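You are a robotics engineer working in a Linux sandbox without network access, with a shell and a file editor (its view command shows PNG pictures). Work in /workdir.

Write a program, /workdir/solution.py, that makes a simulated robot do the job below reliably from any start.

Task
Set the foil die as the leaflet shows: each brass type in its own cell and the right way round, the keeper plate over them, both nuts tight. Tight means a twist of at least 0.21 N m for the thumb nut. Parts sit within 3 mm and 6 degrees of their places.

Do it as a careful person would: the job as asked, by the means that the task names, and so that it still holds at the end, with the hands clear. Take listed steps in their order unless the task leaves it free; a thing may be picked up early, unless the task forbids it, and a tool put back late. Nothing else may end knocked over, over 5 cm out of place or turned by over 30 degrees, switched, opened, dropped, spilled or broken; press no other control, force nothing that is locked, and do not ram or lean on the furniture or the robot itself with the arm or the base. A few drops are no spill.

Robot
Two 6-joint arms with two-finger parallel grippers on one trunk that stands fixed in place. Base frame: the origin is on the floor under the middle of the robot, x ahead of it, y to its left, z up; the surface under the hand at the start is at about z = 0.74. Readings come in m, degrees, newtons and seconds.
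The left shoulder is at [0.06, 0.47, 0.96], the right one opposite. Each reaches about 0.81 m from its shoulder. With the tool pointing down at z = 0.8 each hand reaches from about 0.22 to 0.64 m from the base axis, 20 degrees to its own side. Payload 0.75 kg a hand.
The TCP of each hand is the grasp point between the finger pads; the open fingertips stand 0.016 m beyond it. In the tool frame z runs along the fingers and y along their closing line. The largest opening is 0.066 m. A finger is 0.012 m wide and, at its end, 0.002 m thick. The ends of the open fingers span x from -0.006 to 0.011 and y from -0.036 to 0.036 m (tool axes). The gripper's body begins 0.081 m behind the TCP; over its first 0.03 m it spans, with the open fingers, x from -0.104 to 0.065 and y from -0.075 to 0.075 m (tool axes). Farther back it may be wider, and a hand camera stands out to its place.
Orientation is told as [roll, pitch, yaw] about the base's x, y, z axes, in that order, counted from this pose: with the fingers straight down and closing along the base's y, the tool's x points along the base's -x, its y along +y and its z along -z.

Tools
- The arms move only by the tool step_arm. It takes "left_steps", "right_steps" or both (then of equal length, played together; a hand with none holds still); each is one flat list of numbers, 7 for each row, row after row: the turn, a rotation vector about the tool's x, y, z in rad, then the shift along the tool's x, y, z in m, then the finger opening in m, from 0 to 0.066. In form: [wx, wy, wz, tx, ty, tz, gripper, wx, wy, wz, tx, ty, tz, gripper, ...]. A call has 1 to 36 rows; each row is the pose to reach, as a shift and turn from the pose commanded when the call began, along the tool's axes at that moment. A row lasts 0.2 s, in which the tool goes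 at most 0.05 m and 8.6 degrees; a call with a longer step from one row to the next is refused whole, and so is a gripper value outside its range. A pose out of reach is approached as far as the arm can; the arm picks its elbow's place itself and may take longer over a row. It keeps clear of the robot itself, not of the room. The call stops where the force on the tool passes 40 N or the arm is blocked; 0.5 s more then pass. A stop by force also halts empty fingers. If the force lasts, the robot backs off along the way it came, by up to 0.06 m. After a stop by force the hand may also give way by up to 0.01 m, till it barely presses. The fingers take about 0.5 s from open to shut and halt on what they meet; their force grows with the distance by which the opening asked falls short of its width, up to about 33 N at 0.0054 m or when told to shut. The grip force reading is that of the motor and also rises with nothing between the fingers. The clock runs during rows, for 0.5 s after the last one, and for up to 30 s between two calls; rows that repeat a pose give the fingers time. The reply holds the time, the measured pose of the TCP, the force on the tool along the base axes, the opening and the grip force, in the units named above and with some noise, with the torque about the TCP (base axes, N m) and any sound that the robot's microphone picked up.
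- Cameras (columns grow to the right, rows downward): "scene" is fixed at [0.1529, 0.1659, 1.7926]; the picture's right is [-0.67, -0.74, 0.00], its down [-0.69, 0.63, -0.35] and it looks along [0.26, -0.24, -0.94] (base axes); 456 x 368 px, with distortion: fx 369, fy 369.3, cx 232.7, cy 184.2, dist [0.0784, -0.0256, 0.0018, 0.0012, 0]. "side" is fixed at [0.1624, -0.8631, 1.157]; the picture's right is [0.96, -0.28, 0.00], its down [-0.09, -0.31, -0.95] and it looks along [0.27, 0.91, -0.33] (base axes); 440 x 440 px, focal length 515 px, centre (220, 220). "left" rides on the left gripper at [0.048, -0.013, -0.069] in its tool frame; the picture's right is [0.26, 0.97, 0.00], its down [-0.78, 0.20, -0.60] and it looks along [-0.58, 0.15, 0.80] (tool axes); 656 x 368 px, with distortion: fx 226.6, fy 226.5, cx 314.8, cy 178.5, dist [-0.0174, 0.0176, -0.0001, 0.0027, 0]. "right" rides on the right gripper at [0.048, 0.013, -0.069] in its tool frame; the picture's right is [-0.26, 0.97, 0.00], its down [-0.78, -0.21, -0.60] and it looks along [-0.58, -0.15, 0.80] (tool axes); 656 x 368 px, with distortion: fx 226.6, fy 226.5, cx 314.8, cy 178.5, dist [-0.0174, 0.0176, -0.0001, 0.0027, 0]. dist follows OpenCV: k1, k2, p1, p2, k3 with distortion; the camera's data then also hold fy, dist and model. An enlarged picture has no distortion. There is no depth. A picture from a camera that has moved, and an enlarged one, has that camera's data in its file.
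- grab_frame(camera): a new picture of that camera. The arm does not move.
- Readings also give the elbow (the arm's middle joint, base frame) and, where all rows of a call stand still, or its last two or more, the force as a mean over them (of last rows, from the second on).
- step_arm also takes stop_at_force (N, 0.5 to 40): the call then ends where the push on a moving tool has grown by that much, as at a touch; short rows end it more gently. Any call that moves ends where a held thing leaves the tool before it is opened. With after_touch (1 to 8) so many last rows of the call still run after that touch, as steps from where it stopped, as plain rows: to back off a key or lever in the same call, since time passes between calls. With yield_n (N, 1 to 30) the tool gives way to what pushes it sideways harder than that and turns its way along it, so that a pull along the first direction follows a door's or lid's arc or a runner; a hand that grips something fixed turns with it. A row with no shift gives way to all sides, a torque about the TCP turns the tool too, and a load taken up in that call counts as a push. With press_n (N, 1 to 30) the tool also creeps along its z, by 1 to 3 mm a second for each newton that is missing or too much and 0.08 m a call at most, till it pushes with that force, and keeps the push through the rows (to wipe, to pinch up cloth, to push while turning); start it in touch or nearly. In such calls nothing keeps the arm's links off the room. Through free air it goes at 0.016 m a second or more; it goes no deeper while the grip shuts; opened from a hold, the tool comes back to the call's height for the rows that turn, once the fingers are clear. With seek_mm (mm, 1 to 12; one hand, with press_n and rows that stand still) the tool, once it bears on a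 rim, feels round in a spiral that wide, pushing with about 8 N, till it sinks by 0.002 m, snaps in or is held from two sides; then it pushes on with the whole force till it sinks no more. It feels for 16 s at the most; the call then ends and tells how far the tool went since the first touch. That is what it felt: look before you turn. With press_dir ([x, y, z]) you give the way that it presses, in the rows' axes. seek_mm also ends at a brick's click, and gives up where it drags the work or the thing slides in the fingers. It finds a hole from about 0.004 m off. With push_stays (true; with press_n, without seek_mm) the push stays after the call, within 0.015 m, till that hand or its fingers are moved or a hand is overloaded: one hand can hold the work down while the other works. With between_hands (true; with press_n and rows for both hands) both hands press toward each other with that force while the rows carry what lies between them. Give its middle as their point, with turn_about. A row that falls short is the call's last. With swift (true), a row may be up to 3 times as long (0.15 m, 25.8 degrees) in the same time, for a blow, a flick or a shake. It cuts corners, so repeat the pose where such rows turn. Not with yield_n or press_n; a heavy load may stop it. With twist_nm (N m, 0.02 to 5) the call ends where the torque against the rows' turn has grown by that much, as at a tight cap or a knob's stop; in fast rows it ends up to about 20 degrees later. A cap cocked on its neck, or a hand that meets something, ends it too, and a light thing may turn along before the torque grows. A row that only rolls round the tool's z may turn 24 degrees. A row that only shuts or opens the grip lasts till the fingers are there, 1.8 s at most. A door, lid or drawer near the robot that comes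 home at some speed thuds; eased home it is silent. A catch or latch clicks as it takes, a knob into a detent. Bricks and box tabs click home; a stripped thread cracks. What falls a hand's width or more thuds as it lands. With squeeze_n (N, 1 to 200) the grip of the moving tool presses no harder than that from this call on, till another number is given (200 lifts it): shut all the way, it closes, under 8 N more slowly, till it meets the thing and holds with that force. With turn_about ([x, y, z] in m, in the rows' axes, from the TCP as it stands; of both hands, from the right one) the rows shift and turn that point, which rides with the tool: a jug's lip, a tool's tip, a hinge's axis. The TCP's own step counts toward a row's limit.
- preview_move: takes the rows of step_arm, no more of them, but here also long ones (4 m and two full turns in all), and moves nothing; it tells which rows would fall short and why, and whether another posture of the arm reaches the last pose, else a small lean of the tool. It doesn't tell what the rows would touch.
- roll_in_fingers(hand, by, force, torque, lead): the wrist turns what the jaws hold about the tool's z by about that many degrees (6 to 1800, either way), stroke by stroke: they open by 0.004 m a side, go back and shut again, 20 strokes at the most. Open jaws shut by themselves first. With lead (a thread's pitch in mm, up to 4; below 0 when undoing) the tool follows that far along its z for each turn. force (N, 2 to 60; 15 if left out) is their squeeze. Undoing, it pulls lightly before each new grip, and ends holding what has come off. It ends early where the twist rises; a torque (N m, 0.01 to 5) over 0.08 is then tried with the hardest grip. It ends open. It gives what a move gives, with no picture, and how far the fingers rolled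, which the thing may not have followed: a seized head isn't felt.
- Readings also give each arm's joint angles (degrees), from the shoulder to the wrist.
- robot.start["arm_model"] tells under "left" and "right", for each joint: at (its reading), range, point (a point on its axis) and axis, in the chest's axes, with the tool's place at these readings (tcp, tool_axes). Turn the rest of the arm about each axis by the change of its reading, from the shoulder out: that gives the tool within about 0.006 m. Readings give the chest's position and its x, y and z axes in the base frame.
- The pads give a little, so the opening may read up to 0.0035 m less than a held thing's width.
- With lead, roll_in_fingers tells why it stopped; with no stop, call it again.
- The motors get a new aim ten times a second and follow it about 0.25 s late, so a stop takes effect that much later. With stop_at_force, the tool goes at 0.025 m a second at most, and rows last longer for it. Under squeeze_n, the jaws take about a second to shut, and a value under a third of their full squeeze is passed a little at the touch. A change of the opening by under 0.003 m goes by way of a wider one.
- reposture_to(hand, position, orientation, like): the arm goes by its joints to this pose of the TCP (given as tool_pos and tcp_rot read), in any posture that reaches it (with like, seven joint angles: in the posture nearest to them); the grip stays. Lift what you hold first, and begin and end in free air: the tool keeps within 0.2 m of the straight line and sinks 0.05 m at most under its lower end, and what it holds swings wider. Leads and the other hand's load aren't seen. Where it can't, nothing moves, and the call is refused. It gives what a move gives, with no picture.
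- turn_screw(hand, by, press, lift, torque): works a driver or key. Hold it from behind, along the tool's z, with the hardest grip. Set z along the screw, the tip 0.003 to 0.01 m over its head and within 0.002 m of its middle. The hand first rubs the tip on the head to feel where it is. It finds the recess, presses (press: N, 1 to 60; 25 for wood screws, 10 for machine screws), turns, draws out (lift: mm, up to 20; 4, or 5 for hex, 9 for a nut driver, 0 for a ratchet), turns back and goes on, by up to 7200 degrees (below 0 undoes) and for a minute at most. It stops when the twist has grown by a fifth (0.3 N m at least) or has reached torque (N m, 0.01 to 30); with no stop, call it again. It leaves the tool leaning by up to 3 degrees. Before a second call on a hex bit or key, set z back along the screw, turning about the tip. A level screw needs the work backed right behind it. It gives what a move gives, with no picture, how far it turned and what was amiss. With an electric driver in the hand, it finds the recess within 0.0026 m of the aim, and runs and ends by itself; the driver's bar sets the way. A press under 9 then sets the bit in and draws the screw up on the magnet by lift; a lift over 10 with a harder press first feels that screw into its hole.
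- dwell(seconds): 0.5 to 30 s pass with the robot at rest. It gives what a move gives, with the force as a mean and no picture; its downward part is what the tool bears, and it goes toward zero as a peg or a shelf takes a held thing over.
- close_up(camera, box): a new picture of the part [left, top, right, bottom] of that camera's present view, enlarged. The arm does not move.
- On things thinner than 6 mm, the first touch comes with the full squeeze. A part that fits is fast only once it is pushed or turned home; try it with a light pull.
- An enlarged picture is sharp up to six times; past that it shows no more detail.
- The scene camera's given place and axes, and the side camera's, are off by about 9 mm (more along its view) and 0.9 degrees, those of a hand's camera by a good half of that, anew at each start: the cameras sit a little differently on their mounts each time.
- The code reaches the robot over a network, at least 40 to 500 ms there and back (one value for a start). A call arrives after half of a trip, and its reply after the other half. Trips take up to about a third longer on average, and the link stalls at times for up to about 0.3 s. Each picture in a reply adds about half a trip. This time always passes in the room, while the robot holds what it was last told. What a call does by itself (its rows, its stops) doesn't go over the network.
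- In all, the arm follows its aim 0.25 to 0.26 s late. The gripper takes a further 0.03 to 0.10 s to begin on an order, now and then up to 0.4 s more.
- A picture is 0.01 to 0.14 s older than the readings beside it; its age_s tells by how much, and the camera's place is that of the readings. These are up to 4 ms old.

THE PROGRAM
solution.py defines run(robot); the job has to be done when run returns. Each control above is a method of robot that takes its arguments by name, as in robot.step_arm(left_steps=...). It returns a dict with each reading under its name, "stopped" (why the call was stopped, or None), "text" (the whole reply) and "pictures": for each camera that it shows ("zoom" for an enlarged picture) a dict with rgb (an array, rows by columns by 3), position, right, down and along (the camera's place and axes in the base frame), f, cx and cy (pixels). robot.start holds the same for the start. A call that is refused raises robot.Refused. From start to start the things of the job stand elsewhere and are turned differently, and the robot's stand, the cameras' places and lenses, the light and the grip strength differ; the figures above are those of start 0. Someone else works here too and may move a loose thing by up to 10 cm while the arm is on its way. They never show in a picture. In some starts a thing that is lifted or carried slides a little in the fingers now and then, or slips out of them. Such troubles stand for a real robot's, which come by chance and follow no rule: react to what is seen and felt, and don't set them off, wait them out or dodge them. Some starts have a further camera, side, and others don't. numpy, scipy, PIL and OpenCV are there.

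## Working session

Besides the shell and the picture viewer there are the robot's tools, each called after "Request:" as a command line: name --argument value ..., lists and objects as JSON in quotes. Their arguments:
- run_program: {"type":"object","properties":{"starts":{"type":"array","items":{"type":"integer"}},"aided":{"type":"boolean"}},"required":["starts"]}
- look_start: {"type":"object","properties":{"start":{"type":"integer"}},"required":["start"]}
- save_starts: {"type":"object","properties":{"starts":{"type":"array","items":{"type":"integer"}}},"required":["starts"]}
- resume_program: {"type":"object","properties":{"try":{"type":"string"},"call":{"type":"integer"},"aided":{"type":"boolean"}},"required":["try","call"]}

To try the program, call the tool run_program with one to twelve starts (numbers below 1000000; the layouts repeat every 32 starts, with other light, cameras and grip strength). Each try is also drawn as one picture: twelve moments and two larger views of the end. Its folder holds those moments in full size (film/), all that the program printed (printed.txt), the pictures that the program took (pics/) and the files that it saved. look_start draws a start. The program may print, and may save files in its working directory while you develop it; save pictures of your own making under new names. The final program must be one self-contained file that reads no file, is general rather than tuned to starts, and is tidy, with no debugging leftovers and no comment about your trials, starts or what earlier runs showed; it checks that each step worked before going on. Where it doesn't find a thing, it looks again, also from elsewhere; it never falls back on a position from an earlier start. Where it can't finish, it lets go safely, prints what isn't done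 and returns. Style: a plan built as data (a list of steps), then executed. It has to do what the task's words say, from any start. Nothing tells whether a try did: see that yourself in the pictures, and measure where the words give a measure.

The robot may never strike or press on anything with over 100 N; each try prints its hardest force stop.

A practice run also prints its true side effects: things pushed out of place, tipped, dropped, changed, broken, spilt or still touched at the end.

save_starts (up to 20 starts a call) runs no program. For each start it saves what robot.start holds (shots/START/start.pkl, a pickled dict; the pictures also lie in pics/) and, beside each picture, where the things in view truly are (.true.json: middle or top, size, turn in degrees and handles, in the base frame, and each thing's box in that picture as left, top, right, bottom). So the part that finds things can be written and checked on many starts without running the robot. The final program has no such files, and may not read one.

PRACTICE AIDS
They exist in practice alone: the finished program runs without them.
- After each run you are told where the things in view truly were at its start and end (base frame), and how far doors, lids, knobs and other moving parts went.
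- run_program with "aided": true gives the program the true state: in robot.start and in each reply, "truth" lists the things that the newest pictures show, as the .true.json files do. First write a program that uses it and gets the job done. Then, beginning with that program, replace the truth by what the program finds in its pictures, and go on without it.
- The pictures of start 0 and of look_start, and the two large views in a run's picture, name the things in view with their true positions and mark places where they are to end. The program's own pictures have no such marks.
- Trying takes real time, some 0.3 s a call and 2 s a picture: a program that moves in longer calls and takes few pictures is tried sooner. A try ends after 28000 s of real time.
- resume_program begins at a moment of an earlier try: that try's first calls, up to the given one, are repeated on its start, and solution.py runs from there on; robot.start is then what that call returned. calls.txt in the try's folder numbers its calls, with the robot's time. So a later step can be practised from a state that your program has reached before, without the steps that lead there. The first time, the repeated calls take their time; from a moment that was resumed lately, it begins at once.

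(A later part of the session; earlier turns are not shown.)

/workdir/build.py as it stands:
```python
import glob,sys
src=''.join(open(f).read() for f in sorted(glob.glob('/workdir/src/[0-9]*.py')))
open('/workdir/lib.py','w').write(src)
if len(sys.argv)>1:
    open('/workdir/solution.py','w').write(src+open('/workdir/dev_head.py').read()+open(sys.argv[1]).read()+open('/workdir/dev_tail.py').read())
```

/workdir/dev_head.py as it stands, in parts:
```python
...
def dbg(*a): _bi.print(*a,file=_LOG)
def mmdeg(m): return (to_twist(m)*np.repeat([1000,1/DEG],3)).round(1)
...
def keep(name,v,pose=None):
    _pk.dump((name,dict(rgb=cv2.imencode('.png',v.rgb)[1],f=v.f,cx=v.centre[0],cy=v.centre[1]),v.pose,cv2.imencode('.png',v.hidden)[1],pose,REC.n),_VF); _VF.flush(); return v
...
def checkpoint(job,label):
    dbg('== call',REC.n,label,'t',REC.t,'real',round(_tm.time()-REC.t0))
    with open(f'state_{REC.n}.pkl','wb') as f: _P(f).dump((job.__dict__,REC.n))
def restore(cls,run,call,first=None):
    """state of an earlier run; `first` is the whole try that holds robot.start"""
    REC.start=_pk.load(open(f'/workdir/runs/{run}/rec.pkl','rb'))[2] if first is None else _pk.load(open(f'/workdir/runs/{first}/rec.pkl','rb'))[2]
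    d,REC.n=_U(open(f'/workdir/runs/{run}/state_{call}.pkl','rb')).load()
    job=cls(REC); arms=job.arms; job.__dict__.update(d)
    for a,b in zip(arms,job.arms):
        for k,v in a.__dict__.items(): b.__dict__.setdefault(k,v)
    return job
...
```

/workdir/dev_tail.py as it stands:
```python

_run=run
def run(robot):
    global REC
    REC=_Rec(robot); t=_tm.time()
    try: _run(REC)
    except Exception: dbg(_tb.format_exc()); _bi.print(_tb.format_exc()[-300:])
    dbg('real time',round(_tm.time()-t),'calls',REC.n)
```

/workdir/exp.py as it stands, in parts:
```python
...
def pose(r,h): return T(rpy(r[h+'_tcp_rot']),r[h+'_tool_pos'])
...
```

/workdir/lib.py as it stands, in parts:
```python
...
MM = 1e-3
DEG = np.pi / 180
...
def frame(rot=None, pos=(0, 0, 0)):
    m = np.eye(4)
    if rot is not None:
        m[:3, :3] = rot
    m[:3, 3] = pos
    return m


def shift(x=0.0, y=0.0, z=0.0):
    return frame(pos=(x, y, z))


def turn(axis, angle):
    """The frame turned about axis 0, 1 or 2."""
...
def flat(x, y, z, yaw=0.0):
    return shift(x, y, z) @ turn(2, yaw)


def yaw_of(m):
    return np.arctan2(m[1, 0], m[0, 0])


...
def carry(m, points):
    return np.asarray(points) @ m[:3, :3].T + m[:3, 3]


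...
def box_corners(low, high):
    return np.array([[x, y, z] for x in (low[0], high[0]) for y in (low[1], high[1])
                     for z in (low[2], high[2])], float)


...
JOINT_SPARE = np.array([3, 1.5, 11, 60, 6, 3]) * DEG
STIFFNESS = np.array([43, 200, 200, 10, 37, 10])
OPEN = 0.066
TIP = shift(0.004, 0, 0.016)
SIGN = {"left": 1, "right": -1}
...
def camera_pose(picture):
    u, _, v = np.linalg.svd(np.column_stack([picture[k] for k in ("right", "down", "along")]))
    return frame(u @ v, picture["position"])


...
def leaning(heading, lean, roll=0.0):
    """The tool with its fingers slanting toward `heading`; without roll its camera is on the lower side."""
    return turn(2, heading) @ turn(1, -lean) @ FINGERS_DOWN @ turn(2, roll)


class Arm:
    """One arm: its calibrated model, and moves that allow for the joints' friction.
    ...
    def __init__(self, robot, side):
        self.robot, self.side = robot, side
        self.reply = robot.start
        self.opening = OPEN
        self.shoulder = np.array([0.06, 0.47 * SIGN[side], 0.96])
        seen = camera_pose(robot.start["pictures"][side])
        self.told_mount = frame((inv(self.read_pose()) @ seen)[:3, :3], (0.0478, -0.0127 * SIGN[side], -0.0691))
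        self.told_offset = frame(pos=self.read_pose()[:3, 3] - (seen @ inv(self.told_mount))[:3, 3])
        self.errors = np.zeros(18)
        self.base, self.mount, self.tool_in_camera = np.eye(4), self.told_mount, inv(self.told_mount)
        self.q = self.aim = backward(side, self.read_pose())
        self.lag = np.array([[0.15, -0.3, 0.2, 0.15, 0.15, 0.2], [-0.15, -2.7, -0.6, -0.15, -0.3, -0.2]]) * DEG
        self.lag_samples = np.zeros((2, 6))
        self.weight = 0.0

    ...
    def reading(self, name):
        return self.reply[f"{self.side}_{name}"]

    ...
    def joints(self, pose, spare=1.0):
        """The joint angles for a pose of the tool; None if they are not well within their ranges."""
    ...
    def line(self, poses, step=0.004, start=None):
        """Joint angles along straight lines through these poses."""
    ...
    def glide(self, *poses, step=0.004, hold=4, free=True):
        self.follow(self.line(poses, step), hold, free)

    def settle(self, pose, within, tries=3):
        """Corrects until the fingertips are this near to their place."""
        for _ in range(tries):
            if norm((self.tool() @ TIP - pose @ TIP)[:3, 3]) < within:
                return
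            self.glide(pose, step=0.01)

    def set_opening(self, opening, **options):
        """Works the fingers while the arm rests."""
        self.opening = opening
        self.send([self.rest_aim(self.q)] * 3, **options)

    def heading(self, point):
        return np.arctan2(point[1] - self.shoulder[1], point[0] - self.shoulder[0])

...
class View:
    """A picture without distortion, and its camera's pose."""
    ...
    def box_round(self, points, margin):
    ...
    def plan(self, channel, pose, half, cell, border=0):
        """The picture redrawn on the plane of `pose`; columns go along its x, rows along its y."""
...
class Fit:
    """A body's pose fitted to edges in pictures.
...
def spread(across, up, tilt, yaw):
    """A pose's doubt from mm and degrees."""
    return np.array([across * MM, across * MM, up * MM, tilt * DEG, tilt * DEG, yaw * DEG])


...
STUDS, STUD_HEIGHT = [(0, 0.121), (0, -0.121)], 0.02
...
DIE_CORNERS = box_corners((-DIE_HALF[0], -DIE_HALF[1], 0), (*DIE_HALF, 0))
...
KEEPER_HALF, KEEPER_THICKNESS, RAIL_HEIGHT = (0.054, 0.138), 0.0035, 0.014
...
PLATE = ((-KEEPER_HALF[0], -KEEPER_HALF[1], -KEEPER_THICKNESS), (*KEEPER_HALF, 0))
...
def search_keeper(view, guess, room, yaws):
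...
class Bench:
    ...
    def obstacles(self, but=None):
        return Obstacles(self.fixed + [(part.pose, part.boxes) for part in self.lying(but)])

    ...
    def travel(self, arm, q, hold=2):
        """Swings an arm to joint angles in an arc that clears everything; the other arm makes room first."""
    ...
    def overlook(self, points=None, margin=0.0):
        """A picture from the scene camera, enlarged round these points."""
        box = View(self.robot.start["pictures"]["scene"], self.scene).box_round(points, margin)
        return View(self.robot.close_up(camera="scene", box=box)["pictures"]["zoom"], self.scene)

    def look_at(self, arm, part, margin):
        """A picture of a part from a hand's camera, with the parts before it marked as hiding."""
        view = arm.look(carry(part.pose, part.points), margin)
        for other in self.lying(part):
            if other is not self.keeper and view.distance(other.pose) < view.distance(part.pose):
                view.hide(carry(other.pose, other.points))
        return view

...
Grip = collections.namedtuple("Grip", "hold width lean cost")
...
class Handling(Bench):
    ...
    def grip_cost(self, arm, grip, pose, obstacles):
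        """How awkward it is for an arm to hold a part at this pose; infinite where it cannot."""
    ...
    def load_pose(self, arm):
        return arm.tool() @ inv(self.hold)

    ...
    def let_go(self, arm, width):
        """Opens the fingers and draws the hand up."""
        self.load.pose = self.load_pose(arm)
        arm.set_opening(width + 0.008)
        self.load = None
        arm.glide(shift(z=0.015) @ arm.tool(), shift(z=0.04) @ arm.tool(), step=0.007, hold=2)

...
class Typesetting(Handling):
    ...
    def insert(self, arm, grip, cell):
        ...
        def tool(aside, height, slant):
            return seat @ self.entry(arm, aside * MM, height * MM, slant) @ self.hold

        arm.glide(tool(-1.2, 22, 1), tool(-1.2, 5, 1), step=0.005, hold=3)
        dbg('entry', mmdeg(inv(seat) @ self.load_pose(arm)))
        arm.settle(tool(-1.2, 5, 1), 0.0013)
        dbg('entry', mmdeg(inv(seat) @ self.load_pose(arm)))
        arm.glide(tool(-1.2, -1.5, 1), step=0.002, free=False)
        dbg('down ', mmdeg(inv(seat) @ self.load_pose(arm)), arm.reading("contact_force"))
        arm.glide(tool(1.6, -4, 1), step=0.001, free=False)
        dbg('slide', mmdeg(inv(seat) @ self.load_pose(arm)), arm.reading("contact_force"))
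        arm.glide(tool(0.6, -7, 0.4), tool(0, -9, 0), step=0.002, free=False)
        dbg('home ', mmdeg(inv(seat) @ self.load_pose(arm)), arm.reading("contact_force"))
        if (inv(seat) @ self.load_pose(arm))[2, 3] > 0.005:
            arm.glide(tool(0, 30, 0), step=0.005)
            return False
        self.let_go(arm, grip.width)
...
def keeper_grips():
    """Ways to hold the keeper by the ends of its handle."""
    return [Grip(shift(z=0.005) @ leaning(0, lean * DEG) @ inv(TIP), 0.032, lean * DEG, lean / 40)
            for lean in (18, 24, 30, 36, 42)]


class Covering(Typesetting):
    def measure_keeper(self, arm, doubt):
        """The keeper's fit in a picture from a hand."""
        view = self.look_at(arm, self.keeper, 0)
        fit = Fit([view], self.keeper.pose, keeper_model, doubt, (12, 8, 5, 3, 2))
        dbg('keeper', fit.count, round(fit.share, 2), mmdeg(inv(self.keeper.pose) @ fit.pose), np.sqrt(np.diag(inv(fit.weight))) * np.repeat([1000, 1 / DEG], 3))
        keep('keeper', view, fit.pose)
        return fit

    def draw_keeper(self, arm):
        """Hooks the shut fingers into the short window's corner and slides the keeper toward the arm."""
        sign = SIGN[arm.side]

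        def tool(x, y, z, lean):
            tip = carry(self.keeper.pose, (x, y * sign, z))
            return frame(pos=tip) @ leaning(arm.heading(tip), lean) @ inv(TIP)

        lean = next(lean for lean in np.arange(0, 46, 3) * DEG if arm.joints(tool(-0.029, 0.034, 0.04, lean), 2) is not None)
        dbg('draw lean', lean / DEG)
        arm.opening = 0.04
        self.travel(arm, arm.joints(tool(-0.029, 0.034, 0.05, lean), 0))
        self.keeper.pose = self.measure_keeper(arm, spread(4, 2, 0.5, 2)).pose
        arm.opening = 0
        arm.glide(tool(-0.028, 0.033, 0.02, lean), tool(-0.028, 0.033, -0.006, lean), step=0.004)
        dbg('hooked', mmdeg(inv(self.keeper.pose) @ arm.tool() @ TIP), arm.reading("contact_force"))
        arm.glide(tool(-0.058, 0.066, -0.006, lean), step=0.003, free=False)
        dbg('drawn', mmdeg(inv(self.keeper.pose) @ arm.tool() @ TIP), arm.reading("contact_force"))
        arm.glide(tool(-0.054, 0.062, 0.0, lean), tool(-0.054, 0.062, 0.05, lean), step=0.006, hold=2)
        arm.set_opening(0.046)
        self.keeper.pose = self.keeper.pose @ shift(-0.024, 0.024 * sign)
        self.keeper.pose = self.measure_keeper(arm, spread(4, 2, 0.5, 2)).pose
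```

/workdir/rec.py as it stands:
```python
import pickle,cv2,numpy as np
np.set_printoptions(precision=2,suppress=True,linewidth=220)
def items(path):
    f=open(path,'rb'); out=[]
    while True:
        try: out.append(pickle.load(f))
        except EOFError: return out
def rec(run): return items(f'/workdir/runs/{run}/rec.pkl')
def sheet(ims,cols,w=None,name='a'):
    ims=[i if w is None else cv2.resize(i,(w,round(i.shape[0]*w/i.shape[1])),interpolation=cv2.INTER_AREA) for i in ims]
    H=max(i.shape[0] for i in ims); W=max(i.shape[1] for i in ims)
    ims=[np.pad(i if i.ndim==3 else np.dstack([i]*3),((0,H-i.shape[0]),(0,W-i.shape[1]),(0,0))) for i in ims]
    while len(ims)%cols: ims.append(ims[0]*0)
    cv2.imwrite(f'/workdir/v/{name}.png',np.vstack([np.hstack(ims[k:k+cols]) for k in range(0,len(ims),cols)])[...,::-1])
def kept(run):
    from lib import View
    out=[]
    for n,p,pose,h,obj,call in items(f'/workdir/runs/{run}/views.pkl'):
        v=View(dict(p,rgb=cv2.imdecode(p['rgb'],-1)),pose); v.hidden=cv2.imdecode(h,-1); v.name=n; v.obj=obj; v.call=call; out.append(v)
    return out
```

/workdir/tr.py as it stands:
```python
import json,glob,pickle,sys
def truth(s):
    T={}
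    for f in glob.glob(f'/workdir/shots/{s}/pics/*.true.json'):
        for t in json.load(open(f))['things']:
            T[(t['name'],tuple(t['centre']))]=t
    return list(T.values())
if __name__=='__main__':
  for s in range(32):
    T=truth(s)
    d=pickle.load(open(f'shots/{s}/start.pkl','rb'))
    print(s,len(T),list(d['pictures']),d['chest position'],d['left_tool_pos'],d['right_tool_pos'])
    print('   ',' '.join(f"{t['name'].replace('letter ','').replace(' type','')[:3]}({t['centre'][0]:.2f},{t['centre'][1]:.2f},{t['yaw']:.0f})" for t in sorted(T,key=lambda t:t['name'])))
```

View /workdir/v/a.png

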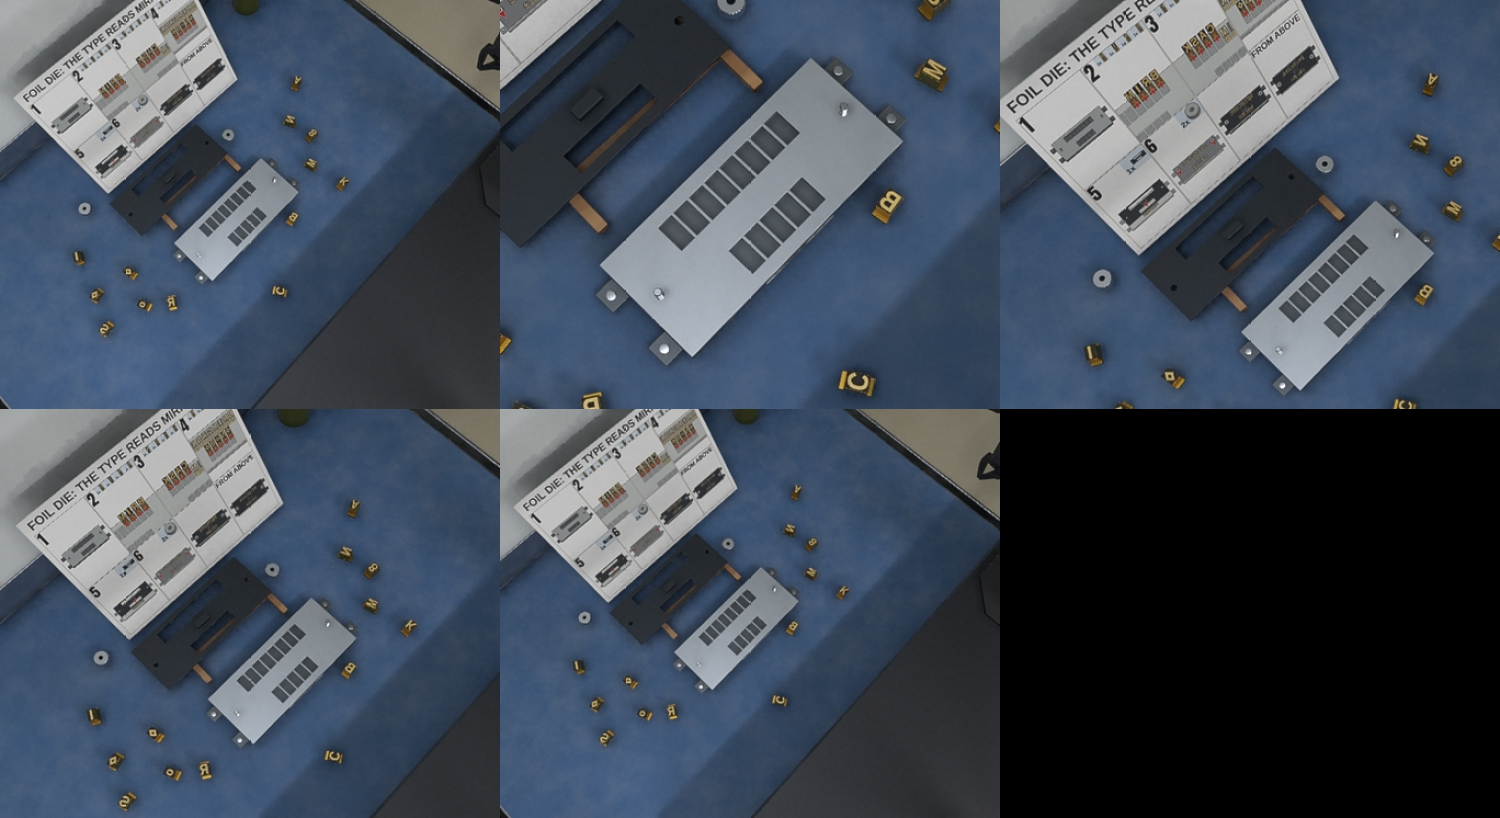

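```bash
cd /workdir && sed -i 's/STIFFNESS = np.array(\[43, 200, 200, 10, 37, 10\])/STIFFNESS = np.array([43, 200, 300, 30, 40, 10])/' src/20_arm.py && python3 build.py && cat > m9.py <<'EOF'
from lib import *
import pickle
from tr import truth
class R: pass
np.set_printoptions(precision=3,suppress=True,linewidth=200)
r=R(); r.start=pickle.load(open('shots/0/start.pkl','rb'))
arms=[Arm(r,s) for s in SIGN]
for s in range(32):
    T=truth(s)
    k=[t for t in T if t['name'].startswith('keeper')][0]
    K=flat(*k['centre'][:2],0.7575,(k['yaw']+90)*DEG)
    out=[]
    for arm in arms:
        sg=SIGN[arm.side]; row=[]
        for lean in (36,42,46):
            hold=shift(z=0.005) @ leaning(0, lean * DEG) @ inv(TIP)
            d=next((d for d in np.arange(0,.12,.002) if arm.joints(K@shift(-min(d,.03),d*sg)@hold,1.2) is not None),9)
            row.append(round(d*1000))
        out.append(row)
    nuts=[(t['centre'][:2],round(min(np.hypot(t['centre'][0]-.06,t['centre'][1]-.47*g) for g in (1,-1)),3)) for t in T if 'nut' in t['name']]
    print(s,k['centre'][:2],k['yaw']+90,out,nuts)
EOF
python3 m9.py
```

```text
0 [0.633, -0.018] 5.0 [[80, 72, 68], [28, 22, 18]] [([0.651, 0.158], np.float64(0.668)), ([0.601, -0.228], np.float64(0.593))]
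1 [0.622, -0.05] 0.0 [[94, 82, 78], [12, 6, 4]] [([0.568, 0.142], np.float64(0.605)), ([0.662, -0.227], np.float64(0.649))]
2 [0.641, 0.03] 6.0 [[46, 36, 32], [88, 72, 64]] [([0.567, 0.297], np.float64(0.536)), ([0.651, -0.15], np.float64(0.672))]
3 [0.654, 0.042] 0.0 [[36, 26, 24], [9000, 106, 100]] [([0.739, 0.226], np.float64(0.722)), ([0.632, -0.128], np.float64(0.666))]
4 [0.623, -0.027] -7.0 [[62, 46, 40], [34, 28, 26]] [([0.66, 0.223], np.float64(0.649)), ([0.682, -0.285], np.float64(0.649))]
5 [0.644, -0.03] 9.0 [[106, 98, 96], [26, 18, 14]] [([0.65, 0.15], np.float64(0.671)), ([0.56, -0.32], np.float64(0.522))]
6 [0.648, -0.06] -3.0 [[9000, 116, 108], [24, 18, 16]] [([0.691, 0.194], np.float64(0.689)), ([0.583, -0.372], np.float64(0.532))]
7 [0.642, -0.09] 1.0 [[9000, 9000, 9000], [4, 0, 0]] [([0.694, 0.136], np.float64(0.717)), ([0.669, -0.336], np.float64(0.624))]
8 [0.622, 0.0] 0.0 [[44, 32, 30], [44, 32, 30]] [([0.646, 0.206], np.float64(0.643)), ([0.605, -0.32], np.float64(0.565))]
9 [0.62, -0.043] 1.0 [[86, 76, 72], [14, 8, 4]] [([0.687, 0.142], np.float64(0.708)), ([0.646, -0.222], np.float64(0.636))]
10 [0.618, -0.083] -4.0 [[9000, 108, 102], [0, 0, 0]] [([0.668, 0.095], np.float64(0.714)), ([0.573, -0.301], np.float64(0.54))]
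11 [0.635, -0.073] -2.0 [[9000, 116, 110], [10, 4, 2]] [([0.67, 0.111], np.float64(0.708)), ([0.583, -0.349], np.float64(0.537))]
12 [0.655, -0.115] -2.0 [[9000, 9000, 9000], [2, 0, 0]] [([0.617, 0.192], np.float64(0.623)), ([0.677, -0.338], np.float64(0.631))]
13 [0.619, -0.063] 6.0 [[110, 104, 100], [0, 0, 0]] [([0.615, 0.194], np.float64(0.62)), ([0.654, -0.268], np.float64(0.627))]
14 [0.627, -0.099] 10.0 [[9000, 9000, 9000], [0, 0, 0]] [([0.553, 0.123], np.float64(0.603)), ([0.688, -0.286], np.float64(0.654))]
15 [0.618, -0.095] 3.0 [[9000, 9000, 9000], [0, 0, 0]] [([0.628, 0.088], np.float64(0.685)), ([0.666, -0.387], np.float64(0.612))]
16 [0.632, 0.017] -4.0 [[30, 24, 20], [76, 68, 64]] [([0.494, 0.276], np.float64(0.475)), ([0.675, -0.258], np.float64(0.651))]
17 [0.631, 0.081] 0.0 [[2, 0, 0], [9000, 9000, 116]] [([0.576, 0.287], np.float64(0.547)), ([0.668, -0.178], np.float64(0.674))]
18 [0.65, -0.051] 2.0 [[9000, 112, 108], [24, 18, 14]] [([0.59, 0.139], np.float64(0.625)), ([0.63, -0.275], np.float64(0.602))]
19 [0.639, -0.086] -8.0 [[9000, 9000, 9000], [12, 8, 6]] [([0.666, 0.125], np.float64(0.697)), ([0.666, -0.273], np.float64(0.637))]
20 [0.628, -0.013] -5.0 [[54, 40, 34], [46, 38, 34]] [([0.655, 0.23], np.float64(0.642)), ([0.662, -0.192], np.float64(0.663))]
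21 [0.644, 0.069] 1.0 [[16, 10, 6], [9000, 9000, 116]] [([0.634, 0.267], np.float64(0.609)), ([0.569, -0.238], np.float64(0.559))]
22 [0.627, 0.018] 6.0 [[44, 36, 32], [58, 42, 36]] [([0.666, 0.231], np.float64(0.651)), ([0.683, -0.232], np.float64(0.667))]
23 [0.633, 0.05] 0.0 [[18, 12, 8], [104, 94, 88]] [([0.67, 0.299], np.float64(0.634)), ([0.586, -0.186], np.float64(0.598))]
24 [0.626, 0.036] 0.0 [[22, 16, 12], [84, 72, 68]] [([0.554, 0.217], np.float64(0.555)), ([0.584, -0.143], np.float64(0.618))]
25 [0.618, 0.012] 2.0 [[32, 26, 24], [48, 36, 32]] [([0.697, 0.226], np.float64(0.682)), ([0.638, -0.177], np.float64(0.648))]
26 [0.628, -0.102] -1.0 [[9000, 9000, 9000], [0, 0, 0]] [([0.662, 0.073], np.float64(0.721)), ([0.662, -0.315], np.float64(0.622))]
27 [0.621, -0.069] 8.0 [[9000, 114, 112], [0, 0, 0]] [([0.624, 0.177], np.float64(0.636)), ([0.641, -0.262], np.float64(0.617))]
28 [0.637, -0.036] 9.0 [[106, 98, 96], [18, 10, 6]] [([0.692, 0.182], np.float64(0.695)), ([0.603, -0.29], np.float64(0.572))]
29 [0.618, -0.098] -4.0 [[9000, 9000, 118], [0, 0, 0]] [([0.656, 0.143], np.float64(0.68)), ([0.504, -0.385], np.float64(0.452))]
30 [0.642, 0.022] -7.0 [[30, 22, 18], [94, 86, 82]] [([0.686, 0.29], np.float64(0.651)), ([0.69, -0.207], np.float64(0.683))]
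31 [0.63, -0.075] -6.0 [[9000, 110, 102], [12, 6, 4]] [([0.683, 0.115], np.float64(0.717)), ([0.681, -0.317], np.float64(0.64))]
```

```bash
cd /workdir && cat > m10.py <<'EOF'
from lib import *
from rec import *
import pickle
ims=[]
for s in (2,5,7,11,13,3):
    R=rec(f'015_start{s}')
    import json
    for k in (6,):
        j=json.load(open(f'runs/015_start{s}/pics/00{k}_zoom.json')); j['rgb']=cv2.imread(f'runs/015_start{s}/pics/00{k}_zoom.png')[...,::-1].copy()
        v=View(j,camera_pose(j))
        from tr import truth
        t=[t for t in truth(s) if t['name'].startswith('keeper')][0]
        K=flat(*t['centre'][:2],0.754,(t['yaw']+90)*DEG)
        fit=search_keeper(v,K@shift(z=.0035),0.03,np.arange(-4,5,2)*DEG)
        print(s,fit.count,fit.share)
        K=fit.pose@shift(z=-.0035)
        im=np.dstack([v.plan(c,K,(.13,.17),.0005) for c in ('red','grey','blue')])
        im=np.clip(im*1.8,0,255).astype(np.uint8).transpose(1,0,2)[::-1,::-1].copy()
        for x in range(-100,101,50): cv2.line(im,(0,260-2*x),(12,260-2*x),(255,0,0)); 
        ims.append(im)
sheet(ims,3,w=600)
EOF
python3 m10.py
```

```text
2 219 0.6801242236024845
5 229 0.7111801242236024
7 256 0.7950310559006211
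11 220 0.6832298136645962
13 135 0.4192546583850932
3 87 0.2701863354037267
```

View /workdir/v/a.png

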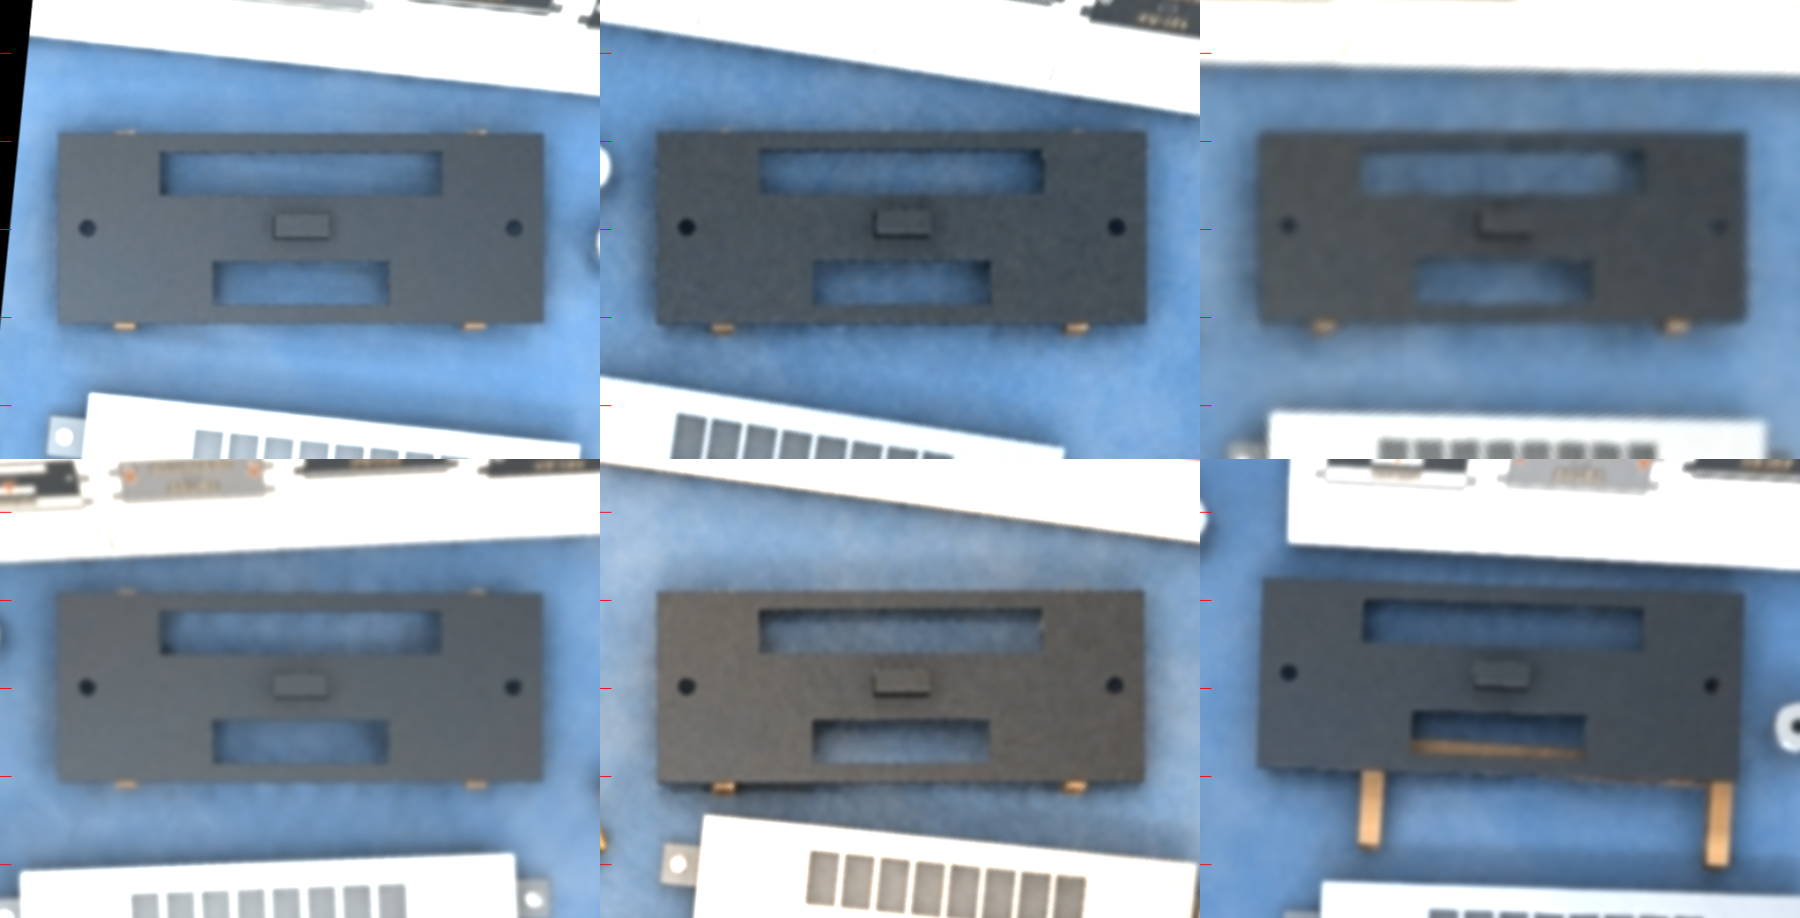

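```bash
cd /workdir && cat > m11.py <<'EOF'
from lib import *
from rec import *
import pickle
from tr import truth
ims=[]
for s in range(32):
    j=pickle.load(open(f'shots/{s}/start.pkl','rb'))['pictures']['scene']
    v=View(j,camera_pose(j))
    t=[t for t in truth(s) if t['name'].startswith('keeper')][0]
    K=flat(*t['centre'][:2],0.754,(t['yaw']+90)*DEG)
    im=np.dstack([v.plan(c,K,(.14,.2),.002) for c in ('red','grey','blue')])
    im=np.clip(im*1.6,0,255).astype(np.uint8).transpose(1,0,2)[::-1,::-1].copy()
    cv2.putText(im,str(s),(2,135),0,.5,(255,0,0),1)
    ims.append(im)
sheet(ims,8)
EOF
python3 m11.py
```

```text
(no output)
```

View /workdir/v/a.png

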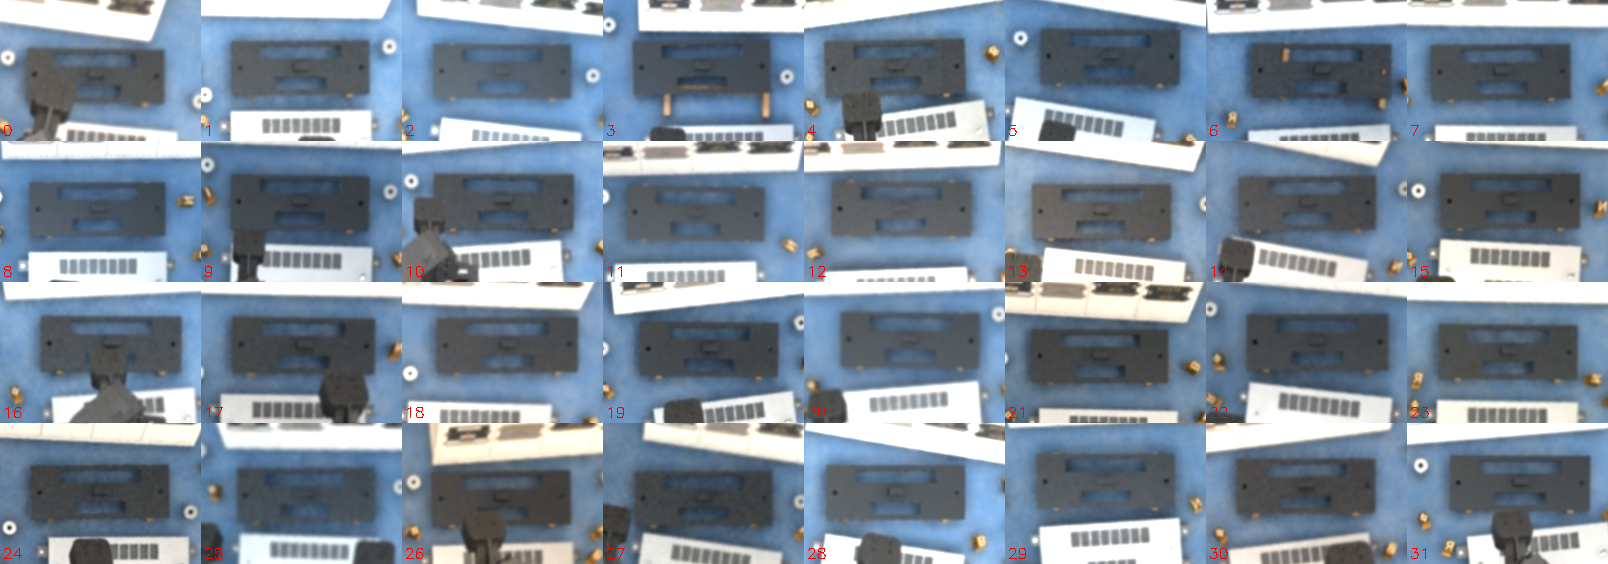

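```bash
cd /workdir && python3 -c "
import pickle; d=pickle.load(open('dies.pkl','rb')); print(type(d), d[0] if not isinstance(d,dict) else list(d.items())[0])" && cat > m9.py <<'EOF'
from lib import *
import pickle
from tr import truth
class R: pass
np.set_printoptions(precision=3,suppress=True,linewidth=200)
r=R(); r.start=pickle.load(open('shots/0/start.pkl','rb'))
arms=[Arm(r,s) for s in SIGN]
D=pickle.load(open('dies.pkl','rb'))
C=box_corners(*PLATE)
for s in range(32):
    T=truth(s)
    k=[t for t in T if t['name'].startswith('keeper')][0]
    K=flat(*k['centre'][:2],0.7575,(k['yaw']+90)*DEG)
    d=np.asarray(D[s]); die=d if d.shape==(4,4) else None
    print(s,d.round(3)) if die is None else None
    if die is None: continue
EOF
python3 m9.py | head -5
```

```text
<class 'dict'> (0, array([[ 0.99939083,  0.0348995 ,  0.        ,  0.46354336],
       [-0.0348995 ,  0.99939083,  0.        , -0.04145092],
       [ 0.        ,  0.        ,  1.        ,  0.756     ],
       [ 0.        ,  0.        ,  0.        ,  1.        ]]))
```

```bash
cd /workdir && cat > m9.py <<'EOF'
from lib import *
import pickle
from tr import truth
class R: pass
np.set_printoptions(precision=3,suppress=True,linewidth=200)
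r=R(); r.start=pickle.load(open('shots/0/start.pkl','rb'))
arms=[Arm(r,s) for s in SIGN]
C=box_corners(*PLATE)
for s in range(32):
    T=truth(s)
    k=[t for t in T if t['name'].startswith('keeper')][0]
    K=flat(*k['centre'][:2],0.7575,(k['yaw']+90)*DEG)
    j=pickle.load(open(f'shots/{s}/start.pkl','rb'))['pictures']['scene']; v=View(j,camera_pose(j))
    Kf=search_keeper(v,K,0.03,np.arange(-4,5,2)*DEG).pose
    die=pickle.load(open('dies.pkl','rb'))[s]
    die=shift(*(K-Kf)[:2,3])@die
    gap=(carry(inv(die)@K,C)[:,0].min()-.06)
    out=[]
    for arm in arms:
        sg=SIGN[arm.side]; row=[]
        for lean in (42,46):
            hold=shift(z=0.005) @ leaning(0, lean * DEG) @ inv(TIP)
            best=None
            for d in np.arange(0,.12,.002):
                for dx in np.arange(0,min(gap-.003,.045)+1e-6,.002):
                    if arm.joints(frame(pos=die[:3,:3]@(-dx,d*sg,0))@K@hold,1.1) is not None: best=(round(dx*1000),round(d*1000)); break
                if best: break
            row.append(best)
        out.append(row)
    i=int(np.argmin([999 if o[0] is None else o[0][1] for o in out]))
    print(s,k['centre'][:2],k['yaw']+90,'die',die[:2,3],round(yaw_of(die)/DEG),'gap',round(gap*1000),out[i])
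EOF
python3 m9.py
```

```text
0 [0.633, -0.018] 5.0 die [ 0.477 -0.052] -2 gap 24 [(20, 22), (20, 16)]
1 [0.622, -0.05] 0.0 die [ 0.476 -0.054] 0 gap 32 [(12, 0), (4, 0)]
2 [0.641, 0.03] 6.0 die [ 0.477 -0.001] 0 gap 36 [(32, 34), (32, 30)]
3 [0.654, 0.042] 0.0 die [ 0.478 -0.045] 0 gap 62 [(44, 8), (44, 2)]
4 [0.623, -0.027] -7.0 die [ 0.475 -0.053] 2 gap 14 [(10, 44), (10, 40)]
5 [0.644, -0.03] 9.0 die [0.474 0.   ] 0 gap 35 [(30, 2), (24, 0)]
6 [0.648, -0.06] -3.0 die [ 0.475 -0.048] 0 gap 51 [(34, 0), (30, 0)]
7 [0.642, -0.09] 1.0 die [ 0.476 -0.105] 0 gap 49 [(0, 0), (0, 0)]
8 [0.622, 0.0] 0.0 die [ 0.476 -0.001] 0 gap 32 [(28, 34), (26, 30)]
9 [0.62, -0.043] 1.0 die [ 0.475 -0.05 ] -2 gap 24 [(14, 0), (8, 0)]
10 [0.618, -0.083] -4.0 die [ 0.475 -0.048] 0 gap 19 [(0, 0), (0, 0)]
11 [0.635, -0.073] -2.0 die [ 0.475 -0.049] 0 gap 41 [(6, 0), (0, 0)]
12 [0.655, -0.115] -2.0 die [ 0.472 -0.1  ] 0 gap 64 [(0, 0), (0, 0)]
13 [0.619, -0.063] 6.0 die [ 0.477 -0.101] 0 gap 14 [(0, 0), (0, 0)]
14 [0.627, -0.099] 10.0 die [ 0.477 -0.122] 0 gap 13 [(0, 0), (0, 0)]
15 [0.618, -0.095] 3.0 die [ 0.476 -0.102] 0 gap 21 [(0, 0), (0, 0)]
16 [0.632, 0.017] -4.0 die [ 0.475 -0.005] 0 gap 34 [(30, 14), (30, 8)]
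17 [0.631, 0.081] 0.0 die [0.471 0.1  ] 0 gap 46 [(0, 0), (0, 0)]
18 [0.65, -0.051] 2.0 die [ 0.473 -0.004] 2 gap 61 [(32, 0), (26, 0)]
19 [0.639, -0.086] -8.0 die [ 0.474 -0.101] 0 gap 33 [(14, 0), (8, 0)]
20 [0.628, -0.013] -5.0 die [ 0.475 -0.002] -2 gap 32 [(26, 40), (26, 36)]
21 [0.644, 0.069] 1.0 die [0.476 0.048] 0 gap 51 [(16, 0), (10, 0)]
22 [0.627, 0.018] 6.0 die [ 0.471 -0.002] 0 gap 28 [(24, 40), (24, 36)]
23 [0.633, 0.05] 0.0 die [0.475 0.051] 0 gap 44 [(22, 0), (16, 0)]
24 [0.626, 0.036] 0.0 die [ 0.475 -0.001] 0 gap 37 [(30, 0), (24, 0)]
25 [0.618, 0.012] 2.0 die [0.475 0.007] 0 gap 24 [(20, 30), (20, 26)]
26 [0.628, -0.102] -1.0 die [ 0.476 -0.106] 0 gap 36 [(0, 0), (0, 0)]
27 [0.621, -0.069] 8.0 die [ 0.476 -0.101] 0 gap 12 [(0, 0), (0, 0)]
28 [0.637, -0.036] 9.0 die [ 0.473 -0.052] 0 gap 29 [(20, 0), (12, 0)]
29 [0.618, -0.098] -4.0 die [ 0.473 -0.1  ] 0 gap 21 [(0, 0), (0, 0)]
30 [0.642, 0.022] -7.0 die [0.473 0.05 ] 0 gap 38 [(34, 8), (34, 2)]
31 [0.63, -0.075] -6.0 die [ 0.476 -0.102] 0 gap 26 [(10, 0), (4, 0)]
```

```bash
cd /workdir && cat > src/80_keeper.py <<'EOF'
# ---------------------------------------------------------------- the keeper

def keeper_grips():
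    """Ways to hold the keeper by the ends of its handle."""
    return [Grip(shift(z=0.005) @ leaning(0, lean * DEG) @ inv(TIP), 0.032, lean * DEG, lean / 40)
            for lean in (18, 24, 30, 34, 38, 42, 45)]


class Covering(Typesetting):
    def measure_keeper(self, arm, doubt):
        """The keeper's fit in a picture from a hand."""
        view = self.look_at(arm, self.keeper, 0)
        fit = Fit([view], self.keeper.pose, keeper_model, doubt, (12, 8, 5, 3, 2))
        dbg('keeper', fit.count, round(fit.share, 2), mmdeg(inv(self.keeper.pose) @ fit.pose), np.sqrt(np.diag(inv(fit.weight))) * np.repeat([1000, 1 / DEG], 3))
        keep('keeper', view, fit.pose)
        return fit

    def draw_keeper(self, arm):
        """Hooks the shut fingers into the short window's corner and slides the keeper toward the arm."""
        sign = SIGN[arm.side]

        def tool(x, y, z, lean):
            tip = carry(self.keeper.pose, (x, y * sign, z))
            return frame(pos=tip) @ leaning(arm.heading(tip), lean) @ inv(TIP)

        lean = next(lean for lean in np.arange(0, 46, 3) * DEG if arm.joints(tool(-0.029, 0.034, 0.04, lean), 2) is not None)
        dbg('draw lean', lean / DEG)
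        arm.opening = 0.04
        self.travel(arm, arm.joints(tool(-0.029, 0.034, 0.05, lean), 0))
        self.keeper.pose = self.measure_keeper(arm, spread(4, 2, 0.5, 2)).pose
        arm.opening = 0
        arm.glide(tool(-0.028, 0.033, 0.02, lean), tool(-0.028, 0.033, -0.006, lean), step=0.004)
        dbg('hooked', mmdeg(inv(self.keeper.pose) @ arm.tool() @ TIP), arm.reading("contact_force"))
        arm.glide(tool(-0.058, 0.066, -0.006, lean), step=0.003, free=False)
        dbg('drawn', mmdeg(inv(self.keeper.pose) @ arm.tool() @ TIP), arm.reading("contact_force"))
        arm.glide(tool(-0.054, 0.062, 0.0, lean), tool(-0.054, 0.062, 0.05, lean), step=0.006, hold=2)
        arm.set_opening(0.046)
        self.keeper.pose = self.keeper.pose @ shift(-0.024, 0.024 * sign)
        self.keeper.pose = self.measure_keeper(arm, spread(4, 2, 0.5, 2)).pose


EOF
cat > e7.py <<'EOF'
def side_look(name,points,margin):
    p=REC.start['pictures']['side']; pose=camera_pose(p)
    keep(name,View(REC.close_up(camera='side',box=View(p,pose).box_round(points,margin))['pictures']['zoom'],pose))
def run(robot):
    job=restore(Covering,'014_start0',379,first='013_start0')
    arm=job.arms[1]
    ob=job.obstacles(job.keeper)
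    grip=keeper_grips()[int(np.argmin([g.cost+job.grip_cost(arm,g,job.keeper.pose,ob) for g in keeper_grips()]))]
    dbg('lean',grip.lean/DEG)
    part=job.keeper
    job.travel(arm, arm.joints(shift(z=.04) @ part.pose @ grip.hold))
    pose = part.pose @ grip.hold
    arm.glide(shift(z=0.02) @ pose, pose, step=0.005)
    arm.settle(pose, 0.001, 2)
    arm.set_opening(0)
    job.load, job.hold = part, inv(part.pose) @ arm.tool()
    arm.weight=2.3
    top=job.die@shift(z=KEEPER_THICKNESS+STUD_HEIGHT)
    G=shift(z=.05)@arm.tool()
    arm.glide(G,step=.006)
    dbg('lift',mmdeg(inv(G)@arm.tool()))
    arm.glide(top@shift(z=.02)@job.hold,step=.012)
    dbg('over',mmdeg(inv(top)@job.load_pose(arm)))
    part.pose=job.load_pose(arm)
    fit=job.measure_keeper(arm, spread(2, 2, 2, 1)); job.hold=inv(fit.pose)@arm.tool()
    arm.glide(top@shift(z=.006)@job.hold,step=.004); dbg('low',mmdeg(inv(top)@job.load_pose(arm)))
    arm.settle(top@shift(z=.006)@job.hold,.001); dbg('low',mmdeg(inv(top)@job.load_pose(arm)))
    part.pose=job.load_pose(arm)
    fit=job.measure_keeper(arm, spread(2, 2, 2, 1))
    v=job.overlook(carry(job.die,DIE_CORNERS),0.005); keep('scene',v,part.pose)
    f=Fit([v],part.pose,keeper_model,spread(3,.3,.2,1),(6,4,3,2)); dbg('scene keeper',f.count,f.share,mmdeg(inv(top)@f.pose))
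    for y in (.121,-.121): keep('scene stud',job.overlook(carry(job.die,(0,y,.02)),0.01),part.pose)
    checkpoint(job,'hover')
    sg=SIGN[arm.side]
    def P(x,y,z,tilt=0,yaw=0):
        return top@shift(x*MM,y*MM+sg*.121,z*MM)@turn(2,yaw*DEG)@turn(0,-sg*tilt*DEG)@shift(y=-sg*.121)@job.hold
    def log(n):
        K=inv(top)@job.load_pose(arm); dbg(n,mmdeg(K),carry(K,(0,sg*.121,0))*1000-(0,sg*121,0),carry(K,(0,-sg*.121,0))*1000+(0,sg*121,0),arm.reading('contact_force'),arm.reading('torque'))
    arm.glide(P(0,0,4,2.5),P(0,0,-5,2.5),step=.002,free=False); log('first')
    side_look('first',job.die[:3,3],.1)
    arm.glide(*[P(2*np.cos(a),2*np.sin(a),-6,2.5) for a in np.arange(0,8)*np.pi/4],P(0,0,-6,2.5),step=.003,free=False); log('spiral')
    arm.glide(P(0,0,-7,0),step=.002,free=False); log('level')
    side_look('level',job.die[:3,3],.1)
    arm.glide(P(0,0,-8,0,1),P(0,0,-9,0,-1),P(0,0,-10,0,0),step=.002,free=False); log('wiggle')
    arm.glide(P(0,0,-16),step=.002,free=False); log('down')
    side_look('down',job.die[:3,3],.03)
    checkpoint(job,'down')
    if (inv(top)@job.load_pose(arm))[2,3]<-.01:
        arm.weight=0
        job.let_go(arm,.032)
        part.pose=job.die@shift(z=KEEPER_THICKNESS)
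        job.measure_keeper(arm, spread(2, 4, 2, 1))
        side_look('end',job.die[:3,3],.1)
        checkpoint(job,'laid')
EOF
python3 build.py e7.py
```

```text
(no output)
```

Request:
resume_program --try "014_start0" --call 379

```text
start 0: the program ran to its end; ended at 1079 s after 23 calls; force stops 0; side effects: fd keeper is still touched; picture: runs/016_start0/film.png
truly, at the start (base frame, m): letter b type middle [0.372, -0.122, 0.754], turned -167.0 degrees; letter r type middle [0.516, 0.156, 0.754], turned 156.0 degrees; letter i type middle [0.562, 0.253, 0.754], turned -106.0 degrees; letter m type middle [0.24, -0.216, 0.754], turned -161.0 degrees; letter c type middle [0.341, 0.047, 0.754], turned 51.0 degrees; letter a type middle [0.393, -0.324, 0.754], turned -10.0 degrees; letter s type middle [0.477, 0.31, 0.754], turned -162.0 degrees; letter k type middle [0.523, -0.333, 0.754], turned 62.0 degrees; diamond type middle [0.411, 0.233, 0.754], turned -119.0 degrees; letter n type middle [0.484, -0.246, 0.754], turned -14.0 degrees; letter o type middle [0.481, 0.218, 0.754], turned -81.0 degrees; figure eight type middle [0.466, -0.298, 0.754], turned -99.0 degrees; diamond type middle [0.577, 0.205, 0.754], turned -85.0 degrees; keeper plate middle [0.633, -0.018, 0.761], turned -85.0 degrees; thumb nut middle [0.651, 0.158, 0.75], turned -102.0 degrees; thumb nut middle [0.601, -0.228, 0.75], turned -83.0 degrees
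truly, at the end (base frame, m): letter b type middle [0.506, -0.12, 0.764], turned -90.0 degrees; letter r type middle [0.506, -0.1, 0.764], turned -90.0 degrees; letter i type middle [0.506, -0.08, 0.764], turned -90.0 degrees; letter m type middle [0.507, -0.06, 0.764], turned -90.0 degrees; letter c type middle [0.507, -0.04, 0.764], turned -90.0 degrees; letter a type middle [0.506, -0.02, 0.764], turned -90.0 degrees; letter s type middle [0.506, 0.0, 0.764], turned -90.0 degrees; letter k type middle [0.506, 0.02, 0.764], turned -90.0 degrees; diamond type middle [0.444, -0.01, 0.764], turned -90.0 degrees; letter n type middle [0.445, -0.07, 0.764], turned 90.0 degrees; letter o type middle [0.445, -0.05, 0.764], turned -90.0 degrees; figure eight type middle [0.445, -0.03, 0.764], turned -90.0 degrees; diamond type middle [0.444, -0.09, 0.764], turned -91.0 degrees; keeper plate middle [0.477, -0.049, 0.782], turned -91.0 degrees; thumb nut middle [0.651, 0.158, 0.75], turned -102.0 degrees; thumb nut middle [0.601, -0.228, 0.75], turned -83.0 degrees
```

```bash
cd /workdir; cat runs/016_start0/log.txt; cat > sv.py <<'EOF'
import sys
from lib import *
from rec import *
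run=sys.argv[1]; names=sys.argv[2].split(','); cols=int(sys.argv[3]) if len(sys.argv)>3 else 3; w=int(sys.argv[4]) if len(sys.argv)>4 else 500
sel=slice(*[int(x) if x else None for x in sys.argv[5].split(':')]) if len(sys.argv)>5 else slice(None)
V=[v for v in kept(run) if any(v.name.startswith(n) for n in names)][sel]
ims=[]
for v in V:
    im=cv2.resize(v.rgb,(w,round(v.rgb.shape[0]*w/v.rgb.shape[1])),interpolation=cv2.INTER_AREA)
    im=(255*(im/255.)**.75).astype(np.uint8)
    cv2.putText(im,f'{v.name} {v.call}',(4,16),0,.5,(255,60,60),1); ims.append(im)
sheet(ims,cols)
EOF
python3 sv.py 016_start0 keeper,scene,first,level,down 3 520
```

```text
lean 42.0
lift [ 0.8 -0.5  1.2  0.1  0.  -0.1]
over [-0.9 -0.4 16.8 -0.2  0.1 -0.1]
keeper 101 0.5 [-0.8  0.2  0.3 -0.1  0.3  0.2] [0.26 0.35 0.13 0.07 0.15 0.14]
low [-0.3 -2.   5.4 -0.3  0.2  0.1]
low [ 0.1 -0.2  6.4  0.  -0.  -0.2]
keeper 112 0.59 [-0.2  0.4  0.2  0.1  0.2 -0.1] [0.21 0.22 0.11 0.06 0.12 0.15]
scene keeper 142 0.4409937888198758 [ 1.   0.2  6.4 -0.  -0.  -0.5]
== call 394 hover t 1061.5 real 21
first [-0.6 -1.2 -0.5  2.3  0.1 -0.1] [-0.9  -1.12 -5.42] [-0.4  -1.32  4.49] [-0.3, 1.3, 1.6] [-0.18, 0.03, -0.27]
spiral [-0.7 -1.  -3.1  2.6  0.2 -0.1] [-0.99 -0.91 -8.58] [-0.46 -1.16  2.29] [-4.4, -9.6, -0.5] [0.26, 0.09, 0.23]
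level [ 1.3  1.  -2.3  0.9 -0.4 -0.8] [-0.32  1.   -4.16] [ 2.92  0.95 -0.37] [-8.6, -13.3, 4.0] [0.5, 0.13, 0.33]
wiggle [ 1.7  0.8 -2.8  0.7 -0.4 -0.7] [ 0.2   0.85 -4.35] [ 3.16  0.81 -1.18] [4.2, 7.8, -3.5] [-0.22, 0.08, -0.42]
down [ 2.2  0.8 -3.2  0.8 -0.6 -0.8] [ 0.43  0.86 -4.92] [ 3.94  0.81 -1.48] [-13.8, -16.0, 15.8] [-0.13, 0.19, -0.3]
== call 402 down t 1078.9 real 37
real time 37 calls 402
```

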